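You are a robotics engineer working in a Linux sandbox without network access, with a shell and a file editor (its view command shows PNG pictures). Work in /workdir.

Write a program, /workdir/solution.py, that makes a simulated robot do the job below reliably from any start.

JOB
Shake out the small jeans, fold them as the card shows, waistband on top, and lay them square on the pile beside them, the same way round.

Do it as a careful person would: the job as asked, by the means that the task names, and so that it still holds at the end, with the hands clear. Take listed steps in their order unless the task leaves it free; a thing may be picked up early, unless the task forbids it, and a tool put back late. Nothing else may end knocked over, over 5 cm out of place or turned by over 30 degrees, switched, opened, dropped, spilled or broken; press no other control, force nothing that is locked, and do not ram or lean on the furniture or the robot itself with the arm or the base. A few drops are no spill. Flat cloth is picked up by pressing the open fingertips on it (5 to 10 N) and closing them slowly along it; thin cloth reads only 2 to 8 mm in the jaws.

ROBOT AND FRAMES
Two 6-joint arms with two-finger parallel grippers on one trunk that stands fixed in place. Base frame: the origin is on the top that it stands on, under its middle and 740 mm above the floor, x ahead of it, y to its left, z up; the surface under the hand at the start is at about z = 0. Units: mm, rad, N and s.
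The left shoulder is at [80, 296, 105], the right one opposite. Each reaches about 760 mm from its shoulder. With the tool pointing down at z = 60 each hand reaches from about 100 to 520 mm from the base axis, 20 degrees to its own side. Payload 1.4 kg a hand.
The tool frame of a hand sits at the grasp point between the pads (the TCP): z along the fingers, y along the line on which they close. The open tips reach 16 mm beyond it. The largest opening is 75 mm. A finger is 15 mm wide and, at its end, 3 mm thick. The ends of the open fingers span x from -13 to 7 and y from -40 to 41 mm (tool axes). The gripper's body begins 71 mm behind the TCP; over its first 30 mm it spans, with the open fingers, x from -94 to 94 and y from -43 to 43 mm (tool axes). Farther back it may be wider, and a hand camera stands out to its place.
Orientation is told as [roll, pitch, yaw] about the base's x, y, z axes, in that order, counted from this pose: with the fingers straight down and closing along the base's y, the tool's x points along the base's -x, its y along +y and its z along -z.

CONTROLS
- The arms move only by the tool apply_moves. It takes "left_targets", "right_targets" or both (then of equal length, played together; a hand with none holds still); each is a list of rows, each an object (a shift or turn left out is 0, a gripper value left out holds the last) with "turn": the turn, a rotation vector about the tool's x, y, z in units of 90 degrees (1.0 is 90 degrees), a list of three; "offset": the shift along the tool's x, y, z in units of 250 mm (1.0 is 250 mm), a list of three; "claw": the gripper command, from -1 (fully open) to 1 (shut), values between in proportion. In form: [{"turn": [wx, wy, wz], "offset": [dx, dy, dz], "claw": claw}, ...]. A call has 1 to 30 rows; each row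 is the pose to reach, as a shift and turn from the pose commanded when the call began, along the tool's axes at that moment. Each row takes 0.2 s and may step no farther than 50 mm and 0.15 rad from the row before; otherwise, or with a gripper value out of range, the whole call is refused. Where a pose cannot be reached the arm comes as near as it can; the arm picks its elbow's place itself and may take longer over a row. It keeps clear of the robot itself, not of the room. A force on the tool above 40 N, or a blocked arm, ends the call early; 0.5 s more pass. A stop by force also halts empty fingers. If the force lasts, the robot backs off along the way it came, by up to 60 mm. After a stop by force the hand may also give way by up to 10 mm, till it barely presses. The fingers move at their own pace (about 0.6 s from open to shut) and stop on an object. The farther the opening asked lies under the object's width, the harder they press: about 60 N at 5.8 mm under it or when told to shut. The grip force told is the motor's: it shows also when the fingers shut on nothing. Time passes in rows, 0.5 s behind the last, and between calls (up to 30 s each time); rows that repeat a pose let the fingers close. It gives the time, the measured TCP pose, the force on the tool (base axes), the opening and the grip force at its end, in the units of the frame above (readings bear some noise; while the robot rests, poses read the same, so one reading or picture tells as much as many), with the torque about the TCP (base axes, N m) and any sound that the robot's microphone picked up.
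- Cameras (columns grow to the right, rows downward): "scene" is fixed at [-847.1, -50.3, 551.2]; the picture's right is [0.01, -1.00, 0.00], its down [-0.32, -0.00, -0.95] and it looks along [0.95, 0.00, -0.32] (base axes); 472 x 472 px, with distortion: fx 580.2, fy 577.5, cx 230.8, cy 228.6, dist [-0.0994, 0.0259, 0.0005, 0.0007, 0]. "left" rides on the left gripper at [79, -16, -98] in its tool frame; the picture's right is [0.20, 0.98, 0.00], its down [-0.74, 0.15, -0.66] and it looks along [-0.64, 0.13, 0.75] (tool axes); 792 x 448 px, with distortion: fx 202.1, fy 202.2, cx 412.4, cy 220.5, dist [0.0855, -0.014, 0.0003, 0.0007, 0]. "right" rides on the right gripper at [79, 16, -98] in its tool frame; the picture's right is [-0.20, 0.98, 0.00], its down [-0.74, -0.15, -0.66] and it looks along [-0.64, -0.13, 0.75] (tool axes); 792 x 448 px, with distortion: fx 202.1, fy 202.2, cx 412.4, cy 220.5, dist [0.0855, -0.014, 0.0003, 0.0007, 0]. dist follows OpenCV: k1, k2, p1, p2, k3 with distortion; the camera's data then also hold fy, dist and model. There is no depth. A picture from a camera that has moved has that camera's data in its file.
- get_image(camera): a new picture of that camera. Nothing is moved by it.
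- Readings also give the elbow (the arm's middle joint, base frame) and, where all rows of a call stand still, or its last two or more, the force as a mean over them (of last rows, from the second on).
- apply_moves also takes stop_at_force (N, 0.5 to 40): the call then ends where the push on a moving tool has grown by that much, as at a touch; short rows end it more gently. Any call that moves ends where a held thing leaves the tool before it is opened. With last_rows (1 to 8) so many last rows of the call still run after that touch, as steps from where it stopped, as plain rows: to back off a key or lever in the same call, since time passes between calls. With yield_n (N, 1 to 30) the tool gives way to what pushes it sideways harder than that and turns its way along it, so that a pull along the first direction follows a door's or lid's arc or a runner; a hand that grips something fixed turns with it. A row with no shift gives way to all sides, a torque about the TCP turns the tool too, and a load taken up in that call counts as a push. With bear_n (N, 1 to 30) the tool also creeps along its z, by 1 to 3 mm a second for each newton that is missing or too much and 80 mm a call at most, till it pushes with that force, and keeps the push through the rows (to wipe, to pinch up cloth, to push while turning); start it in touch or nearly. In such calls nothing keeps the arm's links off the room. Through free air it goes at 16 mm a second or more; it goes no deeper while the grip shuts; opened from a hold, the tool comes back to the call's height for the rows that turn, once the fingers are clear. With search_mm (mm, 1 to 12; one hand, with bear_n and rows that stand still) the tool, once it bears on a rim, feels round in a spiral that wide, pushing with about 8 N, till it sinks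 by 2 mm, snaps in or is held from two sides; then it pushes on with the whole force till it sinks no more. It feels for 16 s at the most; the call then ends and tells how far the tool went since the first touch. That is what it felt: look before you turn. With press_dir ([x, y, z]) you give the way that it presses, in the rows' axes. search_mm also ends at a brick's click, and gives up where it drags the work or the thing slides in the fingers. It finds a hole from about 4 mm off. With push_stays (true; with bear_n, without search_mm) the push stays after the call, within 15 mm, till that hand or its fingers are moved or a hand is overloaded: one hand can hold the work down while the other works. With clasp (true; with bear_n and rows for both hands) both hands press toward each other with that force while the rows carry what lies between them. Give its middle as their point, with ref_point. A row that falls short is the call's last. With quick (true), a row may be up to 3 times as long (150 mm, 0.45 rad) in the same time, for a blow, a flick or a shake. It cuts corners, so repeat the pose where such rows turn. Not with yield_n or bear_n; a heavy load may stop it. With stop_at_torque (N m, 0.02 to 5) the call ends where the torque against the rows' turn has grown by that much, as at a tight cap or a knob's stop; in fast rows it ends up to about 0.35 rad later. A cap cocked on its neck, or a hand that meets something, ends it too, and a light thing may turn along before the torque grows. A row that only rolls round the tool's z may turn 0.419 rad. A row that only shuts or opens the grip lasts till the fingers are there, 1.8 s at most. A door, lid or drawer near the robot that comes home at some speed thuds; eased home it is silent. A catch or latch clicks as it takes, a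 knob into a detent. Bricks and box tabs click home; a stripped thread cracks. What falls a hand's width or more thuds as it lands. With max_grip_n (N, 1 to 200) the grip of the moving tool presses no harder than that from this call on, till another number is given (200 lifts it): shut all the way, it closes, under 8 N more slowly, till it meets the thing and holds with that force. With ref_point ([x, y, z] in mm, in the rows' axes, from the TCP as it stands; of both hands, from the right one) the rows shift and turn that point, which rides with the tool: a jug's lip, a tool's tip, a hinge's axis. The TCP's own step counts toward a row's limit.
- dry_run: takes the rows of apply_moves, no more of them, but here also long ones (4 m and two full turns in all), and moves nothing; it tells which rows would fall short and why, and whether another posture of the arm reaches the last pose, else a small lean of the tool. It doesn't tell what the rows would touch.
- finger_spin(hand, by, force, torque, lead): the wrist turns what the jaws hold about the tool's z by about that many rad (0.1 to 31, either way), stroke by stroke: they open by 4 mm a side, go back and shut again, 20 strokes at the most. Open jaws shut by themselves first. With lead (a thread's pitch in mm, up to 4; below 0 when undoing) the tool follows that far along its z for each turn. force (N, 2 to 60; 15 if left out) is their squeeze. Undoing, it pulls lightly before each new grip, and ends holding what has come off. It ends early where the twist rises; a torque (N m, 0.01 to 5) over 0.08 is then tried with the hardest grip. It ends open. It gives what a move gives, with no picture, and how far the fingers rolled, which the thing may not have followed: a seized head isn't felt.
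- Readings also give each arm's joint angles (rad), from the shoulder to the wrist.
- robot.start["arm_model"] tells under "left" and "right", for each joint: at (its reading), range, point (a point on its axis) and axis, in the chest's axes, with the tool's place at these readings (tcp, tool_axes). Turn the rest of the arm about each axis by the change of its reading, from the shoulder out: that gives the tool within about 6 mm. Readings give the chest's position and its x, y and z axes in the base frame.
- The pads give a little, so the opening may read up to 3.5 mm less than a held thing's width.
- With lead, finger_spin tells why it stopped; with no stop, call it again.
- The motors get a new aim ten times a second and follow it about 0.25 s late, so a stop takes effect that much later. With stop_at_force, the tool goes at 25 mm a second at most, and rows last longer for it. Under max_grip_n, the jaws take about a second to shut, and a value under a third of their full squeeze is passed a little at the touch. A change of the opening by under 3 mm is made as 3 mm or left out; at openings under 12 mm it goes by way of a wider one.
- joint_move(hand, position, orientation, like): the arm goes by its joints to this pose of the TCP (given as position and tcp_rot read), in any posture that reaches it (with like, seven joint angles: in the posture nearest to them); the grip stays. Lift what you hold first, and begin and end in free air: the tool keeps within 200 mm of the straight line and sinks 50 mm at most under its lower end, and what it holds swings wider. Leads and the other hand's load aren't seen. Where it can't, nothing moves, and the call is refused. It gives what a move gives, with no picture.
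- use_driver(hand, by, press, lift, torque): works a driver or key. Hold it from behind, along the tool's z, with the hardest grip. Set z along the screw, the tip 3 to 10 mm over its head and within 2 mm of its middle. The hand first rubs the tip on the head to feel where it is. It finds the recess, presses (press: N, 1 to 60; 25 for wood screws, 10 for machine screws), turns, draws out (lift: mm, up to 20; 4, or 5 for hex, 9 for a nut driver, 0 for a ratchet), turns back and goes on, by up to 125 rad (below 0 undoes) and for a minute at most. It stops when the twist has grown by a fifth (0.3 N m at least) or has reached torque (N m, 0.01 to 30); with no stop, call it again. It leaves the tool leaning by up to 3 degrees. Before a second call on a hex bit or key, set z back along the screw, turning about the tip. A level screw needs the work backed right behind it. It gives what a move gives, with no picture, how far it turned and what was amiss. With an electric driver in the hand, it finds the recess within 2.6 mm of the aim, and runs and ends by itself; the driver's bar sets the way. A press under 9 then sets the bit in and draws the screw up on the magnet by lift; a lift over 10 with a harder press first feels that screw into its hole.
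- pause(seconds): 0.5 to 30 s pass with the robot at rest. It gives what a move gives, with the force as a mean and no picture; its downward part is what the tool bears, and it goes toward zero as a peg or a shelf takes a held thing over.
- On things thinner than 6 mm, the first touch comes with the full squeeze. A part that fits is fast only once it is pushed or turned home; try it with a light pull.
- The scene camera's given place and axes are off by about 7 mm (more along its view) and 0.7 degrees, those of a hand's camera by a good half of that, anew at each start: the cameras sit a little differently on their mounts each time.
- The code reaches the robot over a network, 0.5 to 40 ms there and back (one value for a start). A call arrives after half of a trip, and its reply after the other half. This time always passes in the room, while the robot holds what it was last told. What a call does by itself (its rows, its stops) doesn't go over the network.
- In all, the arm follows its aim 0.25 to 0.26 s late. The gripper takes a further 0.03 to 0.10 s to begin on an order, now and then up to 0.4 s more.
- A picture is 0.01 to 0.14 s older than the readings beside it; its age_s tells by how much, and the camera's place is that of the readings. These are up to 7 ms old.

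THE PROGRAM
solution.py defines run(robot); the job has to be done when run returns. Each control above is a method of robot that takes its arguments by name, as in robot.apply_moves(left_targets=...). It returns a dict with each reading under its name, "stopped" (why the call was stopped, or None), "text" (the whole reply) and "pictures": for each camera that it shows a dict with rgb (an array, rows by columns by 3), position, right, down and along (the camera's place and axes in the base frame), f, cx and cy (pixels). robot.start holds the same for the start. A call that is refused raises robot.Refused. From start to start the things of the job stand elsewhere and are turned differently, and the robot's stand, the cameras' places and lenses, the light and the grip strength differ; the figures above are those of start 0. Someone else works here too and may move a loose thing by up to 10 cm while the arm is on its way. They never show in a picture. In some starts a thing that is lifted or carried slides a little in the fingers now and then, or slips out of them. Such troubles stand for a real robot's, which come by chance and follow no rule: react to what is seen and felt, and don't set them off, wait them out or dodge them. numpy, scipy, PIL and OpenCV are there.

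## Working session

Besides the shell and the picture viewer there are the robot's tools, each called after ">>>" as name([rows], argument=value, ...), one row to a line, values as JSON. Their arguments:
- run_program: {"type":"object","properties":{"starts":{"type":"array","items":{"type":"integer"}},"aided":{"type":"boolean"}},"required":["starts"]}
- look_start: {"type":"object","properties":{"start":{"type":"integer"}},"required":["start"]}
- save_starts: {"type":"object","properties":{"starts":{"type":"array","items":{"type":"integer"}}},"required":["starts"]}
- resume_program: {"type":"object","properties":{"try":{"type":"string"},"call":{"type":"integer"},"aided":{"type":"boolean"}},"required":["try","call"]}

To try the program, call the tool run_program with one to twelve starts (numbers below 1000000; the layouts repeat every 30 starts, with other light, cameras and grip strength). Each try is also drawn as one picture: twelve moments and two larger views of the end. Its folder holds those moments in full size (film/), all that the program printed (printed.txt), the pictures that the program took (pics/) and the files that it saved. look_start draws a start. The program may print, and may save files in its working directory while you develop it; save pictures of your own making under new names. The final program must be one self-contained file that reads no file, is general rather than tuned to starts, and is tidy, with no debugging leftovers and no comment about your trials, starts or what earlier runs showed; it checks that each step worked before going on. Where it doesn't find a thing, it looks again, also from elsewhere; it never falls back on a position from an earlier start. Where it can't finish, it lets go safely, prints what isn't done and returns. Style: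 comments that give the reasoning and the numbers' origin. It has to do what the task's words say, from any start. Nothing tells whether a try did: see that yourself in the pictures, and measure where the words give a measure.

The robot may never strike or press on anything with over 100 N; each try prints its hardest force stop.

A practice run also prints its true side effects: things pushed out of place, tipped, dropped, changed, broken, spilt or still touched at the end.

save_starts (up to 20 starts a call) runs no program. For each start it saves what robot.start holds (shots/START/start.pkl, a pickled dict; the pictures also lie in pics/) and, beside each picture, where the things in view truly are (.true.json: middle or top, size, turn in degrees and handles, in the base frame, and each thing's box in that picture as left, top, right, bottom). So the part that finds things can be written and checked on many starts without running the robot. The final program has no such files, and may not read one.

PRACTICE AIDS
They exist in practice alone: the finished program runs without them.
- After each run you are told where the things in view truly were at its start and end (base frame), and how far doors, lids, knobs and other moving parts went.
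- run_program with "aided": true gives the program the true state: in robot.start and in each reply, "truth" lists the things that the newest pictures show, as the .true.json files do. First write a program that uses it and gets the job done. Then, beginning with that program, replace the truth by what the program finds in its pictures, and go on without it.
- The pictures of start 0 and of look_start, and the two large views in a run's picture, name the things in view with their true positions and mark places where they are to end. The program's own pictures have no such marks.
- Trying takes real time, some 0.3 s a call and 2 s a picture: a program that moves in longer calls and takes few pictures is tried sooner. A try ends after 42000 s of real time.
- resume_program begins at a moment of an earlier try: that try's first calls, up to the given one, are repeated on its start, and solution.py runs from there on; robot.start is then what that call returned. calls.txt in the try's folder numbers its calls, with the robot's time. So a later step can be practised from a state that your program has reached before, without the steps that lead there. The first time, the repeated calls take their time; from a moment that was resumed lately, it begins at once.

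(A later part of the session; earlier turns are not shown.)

View /workdir/start0/pics/000_scene.png

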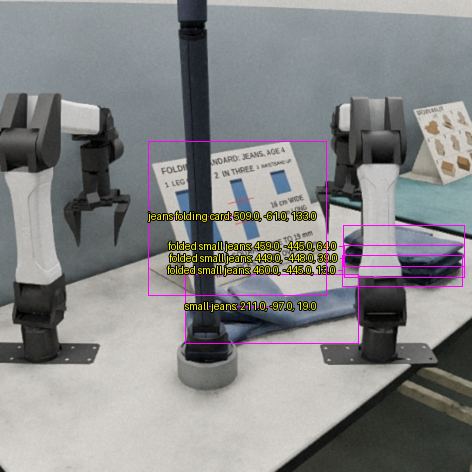

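```bash
cd /workdir; ls runs | tr '\n' ' '; ls runs/012_start112 runs/012_start112/film runs/017*; ls tmp | head -50
```

```text
003_start0 004_start0 005_start17 006_start12 006_start16 006_start18 006_start8 007_start107 007_start137 007_start167 007_start17 007_start197 007_start227 007_start257 007_start287 007_start317 007_start347 007_start47 007_start77 008_start0 008_start125 008_start156 008_start187 008_start218 008_start249 008_start287 008_start31 008_start317 008_start347 008_start62 008_start94 009_start102 009_start12 009_start132 009_start162 009_start192 009_start222 009_start252 009_start282 009_start312 009_start342 009_start42 009_start72 010_start0 010_start124 010_start155 010_start186 010_start217 010_start248 010_start279 010_start31 010_start310 010_start341 010_start62 010_start93 011_start112 011_start128 011_start162 011_start198 011_start232 011_start248 011_start282 011_start318 011_start352 011_start42 011_start78 011_start8 012_start112 012_start144 012_start175 012_start190 012_start210 012_start248 012_start282 012_start318 012_start352 012_start42 012_start78 012_start8 013_start112 014_start112 015_start112 016_start112 017_start112 runs/012_start112:
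cal.pkl
calls.txt
cams.pkl
film
film.png
log.txt
pics
printed.txt
solution.py

runs/012_start112/film:
00_0s.png
01_14s.png
02_32s.png
03_55s.png
04_62s.png
05_76s.png
06_91s.png
07_109s.png
08_118s.png
09_136s.png
10_144s.png
11_153s.png

runs/017_start112:
calls.txt
cams.pkl
film
film.png
log.txt
pics
printed.txt
solution.py
a.png
b.png
c.png
dev_v1
fake_start0
fake_start107
fake_start112
fake_start12
fake_start124
fake_start125
fake_start132
fake_start137
fake_start15
fake_start155
fake_start156
fake_start167
fake_start17
fake_start186
fake_start187
fake_start190
fake_start197
fake_start202
fake_start217
fake_start218
fake_start22
fake_start222
fake_start227
fake_start248
fake_start249
fake_start252
fake_start257
fake_start27
fake_start279
fake_start282
fake_start287
fake_start31
fake_start310
fake_start312
fake_start317
fake_start335
fake_start341
fake_start342
fake_start347
fake_start42
fake_start47
fake_start62
fake_start77
fake_start8
fake_start93
fake_start94
```

```bash
cd /workdir; cat dev/tools.py; grep -n "pic right" runs/012_start112/log.txt | cut -c1-200; O=a S=1.3 B=20,460,-460,120 python3 dev/grid.py 012 "3,4" 112; O=b S=0.8 B=20,560,-560,160 python3 dev/grid.py 012 "5,6,7" 112 42
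```

```text
import sys,json,pickle,glob,os
exec(open('/workdir/dev/base.py').read()); exec(open('/workdir/dev/vis.py').read())
np.set_printoptions(precision=2,suppress=True,linewidth=170)
def load(f):
    d=json.load(open(f[:-4]+'.json')); d={k:(np.array(v) if isinstance(v,list) else v) for k,v in d.items()}
    d['rgb']=cv2.imread(f)[:,:,::-1].copy()
    c=os.path.dirname(f)+'/../cams.pkl'
    d['camera']=f[:-4].split('_')[-1]
    if os.path.exists(c) and not f.endswith('scene.png'):
        for k,v in pickle.load(open(c,'rb')):
            if np.abs(k-d['position']).max()<0.11: d.update(v)
    return d
def plan(pic,z=0,x=(-250,750),y=(-750,450),s=1.0,grid=100):
    X,Y=np.meshgrid(np.arange(x[1],x[0],-1/s),np.arange(y[1],y[0],-1/s),indexing='ij')
    uv=project(pic,np.stack([X,Y,np.full_like(X,z)],-1)).astype(np.float32)
    im=cv2.remap(pic['rgb'][:,:,::-1],uv[...,0],uv[...,1],cv2.INTER_CUBIC)
    if grid:
        o=im.copy()
        for gx in range(-1000,1000,grid):
            r=int((x[1]-gx)*s); cv2.line(o,(0,r),(9999,r),(0,255,255),1); cv2.putText(im,str(gx),(2,r-2),0,.4,(0,0,255)); cv2.putText(o,str(gx),(2,r-2),0,.4,(0,0,255))
            c=int((y[1]-gx)*s); cv2.line(o,(c,0),(c,9999),(0,255,255),1); cv2.putText(im,str(gx),(c+2,12),0,.4,(0,0,255)); cv2.putText(o,str(gx),(c+2,12),0,.4,(0,0,255))
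        im=cv2.addWeighted(im,.7,o,.3,0)
    return im
def mark(im,p,x=(-250,750),y=(-750,450),s=1.0,col=(0,0,255),txt=None):
    q=(int((y[1]-p[1])*s),int((x[1]-p[0])*s)); cv2.circle(im,q,3,col,-1)
    if txt: cv2.putText(im,txt,q,0,.45,col)
3:3 pic right {'top_z': 74, 'own_corners': [[234, -402, 10], [323, -138, 5], [312, -142, 8], [219, -70, 2]], 'neck': [301, -47, 3]}
5:5 pic right {'top_z': 74, 'own_corners': [[234, -402, 10], [323, -138, 5], [312, -142, 8], [219, -70, 2]], 'neck': [301, -47, 3]}
7:7 pic right {'top_z': 74, 'own_corners': [[234, -402, 10], [323, -138, 5], [312, -142, 8], [219, -70, 2]], 'neck': [301, -47, 3]}
9:9 pic right {'top_z': 74, 'own_corners': [[234, -402, 10], [323, -138, 5], [312, -142, 8], [219, -70, 2]], 'neck': [301, -47, 3]}
21:16 pic right {'top_z': 74, 'own_corners': [[234, -402, 9], [190, -396, 3], [312, -144, 12], [219, -70, 2]], 'neck': [301, -48, 4]}
40:29 pic right {'top_z': 59, 'own_corners': [[235, -60, 2], [174, -98, 1], [278, -334, 12], [360, -139, 15]], 'neck': [333, -225, 4]}
52:36 pic right {'top_z': 61, 'own_corners': [[235, -60, 2], [175, -99, 1], [359, -164, 37], [366, -134, 16]], 'neck': [343, -223, 4]}
65:45 pic right {'top_z': 251, 'own_corners': [[137, 29, 2], [110, 112, 3], [330, -295, 248], [344, -355, 81]], 'neck': [326, -341, 183]}
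69:49 pic right {'top_z': 73, 'own_corners': [[137, 29, 2], [112, 113, 2], [235, -97, 11], [275, -269, 63]], 'neck': [240, -180, 69]}
71:51 pic right {'top_z': 73, 'own_corners': [[137, 29, 2], [112, 113, 2], [235, -97, 11], [275, -269, 63]], 'neck': [240, -180, 69]}
85:60 pic right {'top_z': 149, 'own_corners': [[319, -494, 2], [316, -362, 2], [587, -482, 125], [403, -549, 136]], 'neck': [477, -509, 128]}
88:63 pic right {'top_z': 145, 'own_corners': [[319, -494, 2], [316, -362, 2], [596, -485, 103], [407, -549, 131]], 'neck': [495, -526, 130]}
```

View /workdir/tmp/a.png

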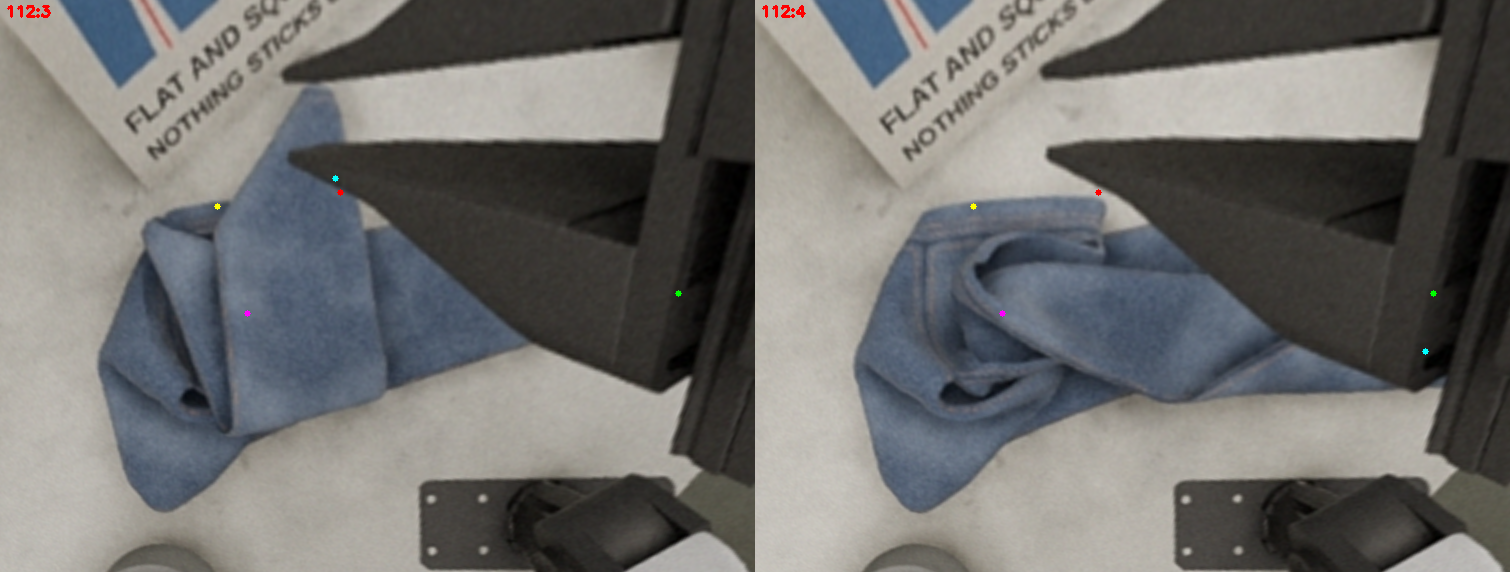

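View /workdir/tmp/b.png

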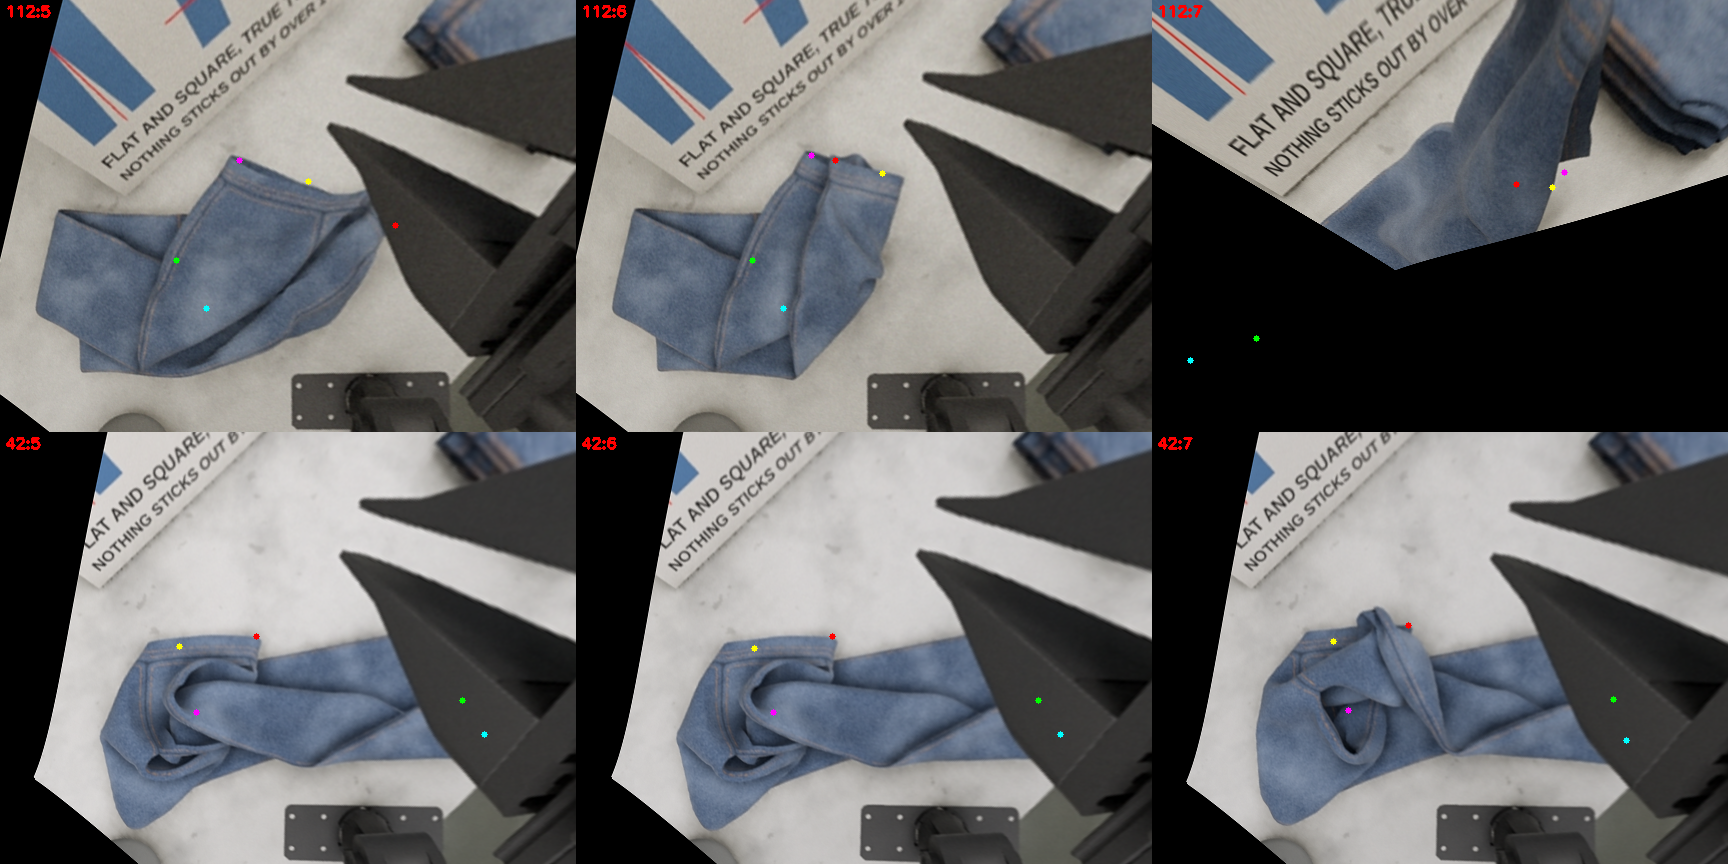

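```bash
cd /workdir; grep -h "spread\|BAND\|HELD" runs/012_start{8,42,78,112,144,175,190,210,248,282,318,352}/log.txt | cut -c1-60 | tr '\n' ';' | cut -c1-3000; O=a K=4 S=0.75 B=20,540,-480,160 python3 dev/grid.py 012 "5" 78 112 144 175 190 210 248 282 318 352
```

```text
HELD 7.9 err [ 0.2  4.7 -1.7];spread 0 100 0 hand 1.0;HELD 0.0 err [-6.6 -0.2  0.8];BAND 119.20151005754919;spread 0 100 0 hand 1.0;HELD 8.6 err [-5.3 -1.1  1.3];    spread(rig,k,s,kind); look(rig,'centre');  File "solution.py", line 731, in spread;HELD 6.0 err [ 0.4  2.5 -3.8];spread 0 100 0 hand 1.0;HELD 0.0 err [-6.2  0.3 -1. ];BAND 120.2538980657176;spread 0 100 0 hand 1.0;HELD 0.0 err [-5.3 -1.3 -2.1];BAND 119.80818002123227;HELD 7.5 err [ 6.1 -4.6  6. ];HELD 5.2 err [4.7 3.6 1.2];HELD 8.0 err [-11.4  -0.7  -6.7];HELD 6.1 err [ 2.9  4.4 -5.4];spread 0 55 0 hand 1.0;HELD 3.5 err [-4.2  0.1 -0.7];BAND 143.17821063276352;spread 0 55 0 hand 1.0;HELD 3.4 err [-5.6  4.4 -2.9];BAND 85.84287972802403;HELD 0.0 err [-0.3  0.7 -7.1];HELD 7.0 err [ 0.   3.4 -4.2];HELD 8.2 err [-3.5 -5.1 -8.4];HELD 7.9 err [-0.   6.   0.2];spread 0 55 0 hand 1.0;HELD 2.3 err [-11.1  -5.7   2.5];BAND 211.53959440256097;HELD 2.6 err [ 1.9  3.2 -0.1];HELD 5.3 err [-2.  -1.9  3.9];HELD 7.3 err [2.4 6.1 6.9];HELD 6.1 err [-0.9  5.6  2.2];spread 0 15 0 hand 1.0;HELD 2.7 err [-7.6 -5.5  1. ];BAND 147.80054127099805;spread 0 15 0 hand 1.0;HELD 8.4 err [-7.8  3.8  1.7];    spread(rig,k,s,kind); look(rig,'centre');  File "solution.py", line 731, in spread;HELD 6.6 err [-2.9  6.9 -2. ];spread 0 15 0 hand 1.0;HELD 8.7 err [-5.9 -0.2 -0.8];BAND 146.1642911247477;spread 0 15 0 hand 1.0;HELD 3.2 err [-5.2  2.5  0.5];BAND 123.00406497347964;HELD 0.0 err [ 0.5  5.  -1.5];HELD 3.2 err [-6.1  1.  -0.8];HELD 6.8 err [ -1.9  -9.  -11.8];HELD 6.8 err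 [0.  5.9 0.4];spread 0 15 1 hand 1.0;HELD 2.2 err [-7.  -4.9  2.1];BAND 148.0135128966271;spread 0 15 1 hand 1.0;HELD 8.4 err [-7.4  4.1  0.8];BAND 148.03040228277433;HELD 0.0 err [-0.3 -0.5 -2.5];HELD 6.8 err [3.9 0.7 2.5];HELD 9.7 err [ 0.8 17.8 10.5];HELD 8.7 err [-2.4  4.3 -2.4];spread 0 15 1 hand 1.0;HELD 2.2 err [-7.6 -4.1 -0.9];BAND 176.70880000724355;spread 0 15 1 hand 1.0;HELD 7.8 err [ 1.6  3.8 -3.9];BAND 169.80577139779436;HELD 0.0 err [ 0.7 -3.2 -4.9];HELD 6.9 err [-2.7  2.1 -0.4];HELD 3.4 err [ -9.8  -7.6 -11.3];HELD 6.7 err [-1.7  3.6 -4.9];spread 0 15 2 hand 1.0;HELD 2.2 err [-5.   0.6 -2.9];BAND 142.28492541376264;spread 0 15 2 hand 1.0;HELD 8.3 err [-3.9  3.7 -3.9];BAND 131.18307817702708;HELD 0.0 err [-0.5 -2.4 -6.5];HELD 6.5 err [ 3.2  0.7 -0.8];HELD 3.2 err [-10.   -7.3 -14.6];HELD 7.0 err [-0.4  4.2 -1.7];spread 0 15 2 hand 1.0;HELD 2.2 err [-5.9 -1.4  0.1];BAND 130.49521064008442;spread 0 15 2 hand -1.0;HELD 0.0 err [ 3.   3.2 -0.7];BAND 130.41855696180662;HELD 0.0 err [ 2.1  2.6 -2.3];HELD 7.4 err [-0.8  2.1 -2.7];HELD 5.0 err [-3.   9.6  4.9];HELD 8.5 err [-2.5  5.1 -1.7];spread 0 30 1 hand 1.0;HELD 2.0 err [-6.8 -4.1 -0.1];BAND 192.62658175859323;spread 0 30 1 hand 1.0;HELD 2.9 err [-5.6  3.7  0.9];BAND 207.87015177749788;HELD 2.9 err [ 1.9  4.2 -1.9];HELD 5.1 err [-6.8  3.6 -0.2];HELD 3.6 err [-6.4 -7.5 -8.9];HELD 6.4 err [0.4 5.1 0.5];spread 0 30 1 hand 1.0;HELD 1.6 err [-8.6 -3.4  5. ];BAND 181.1573901335521;spread 0 3
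```

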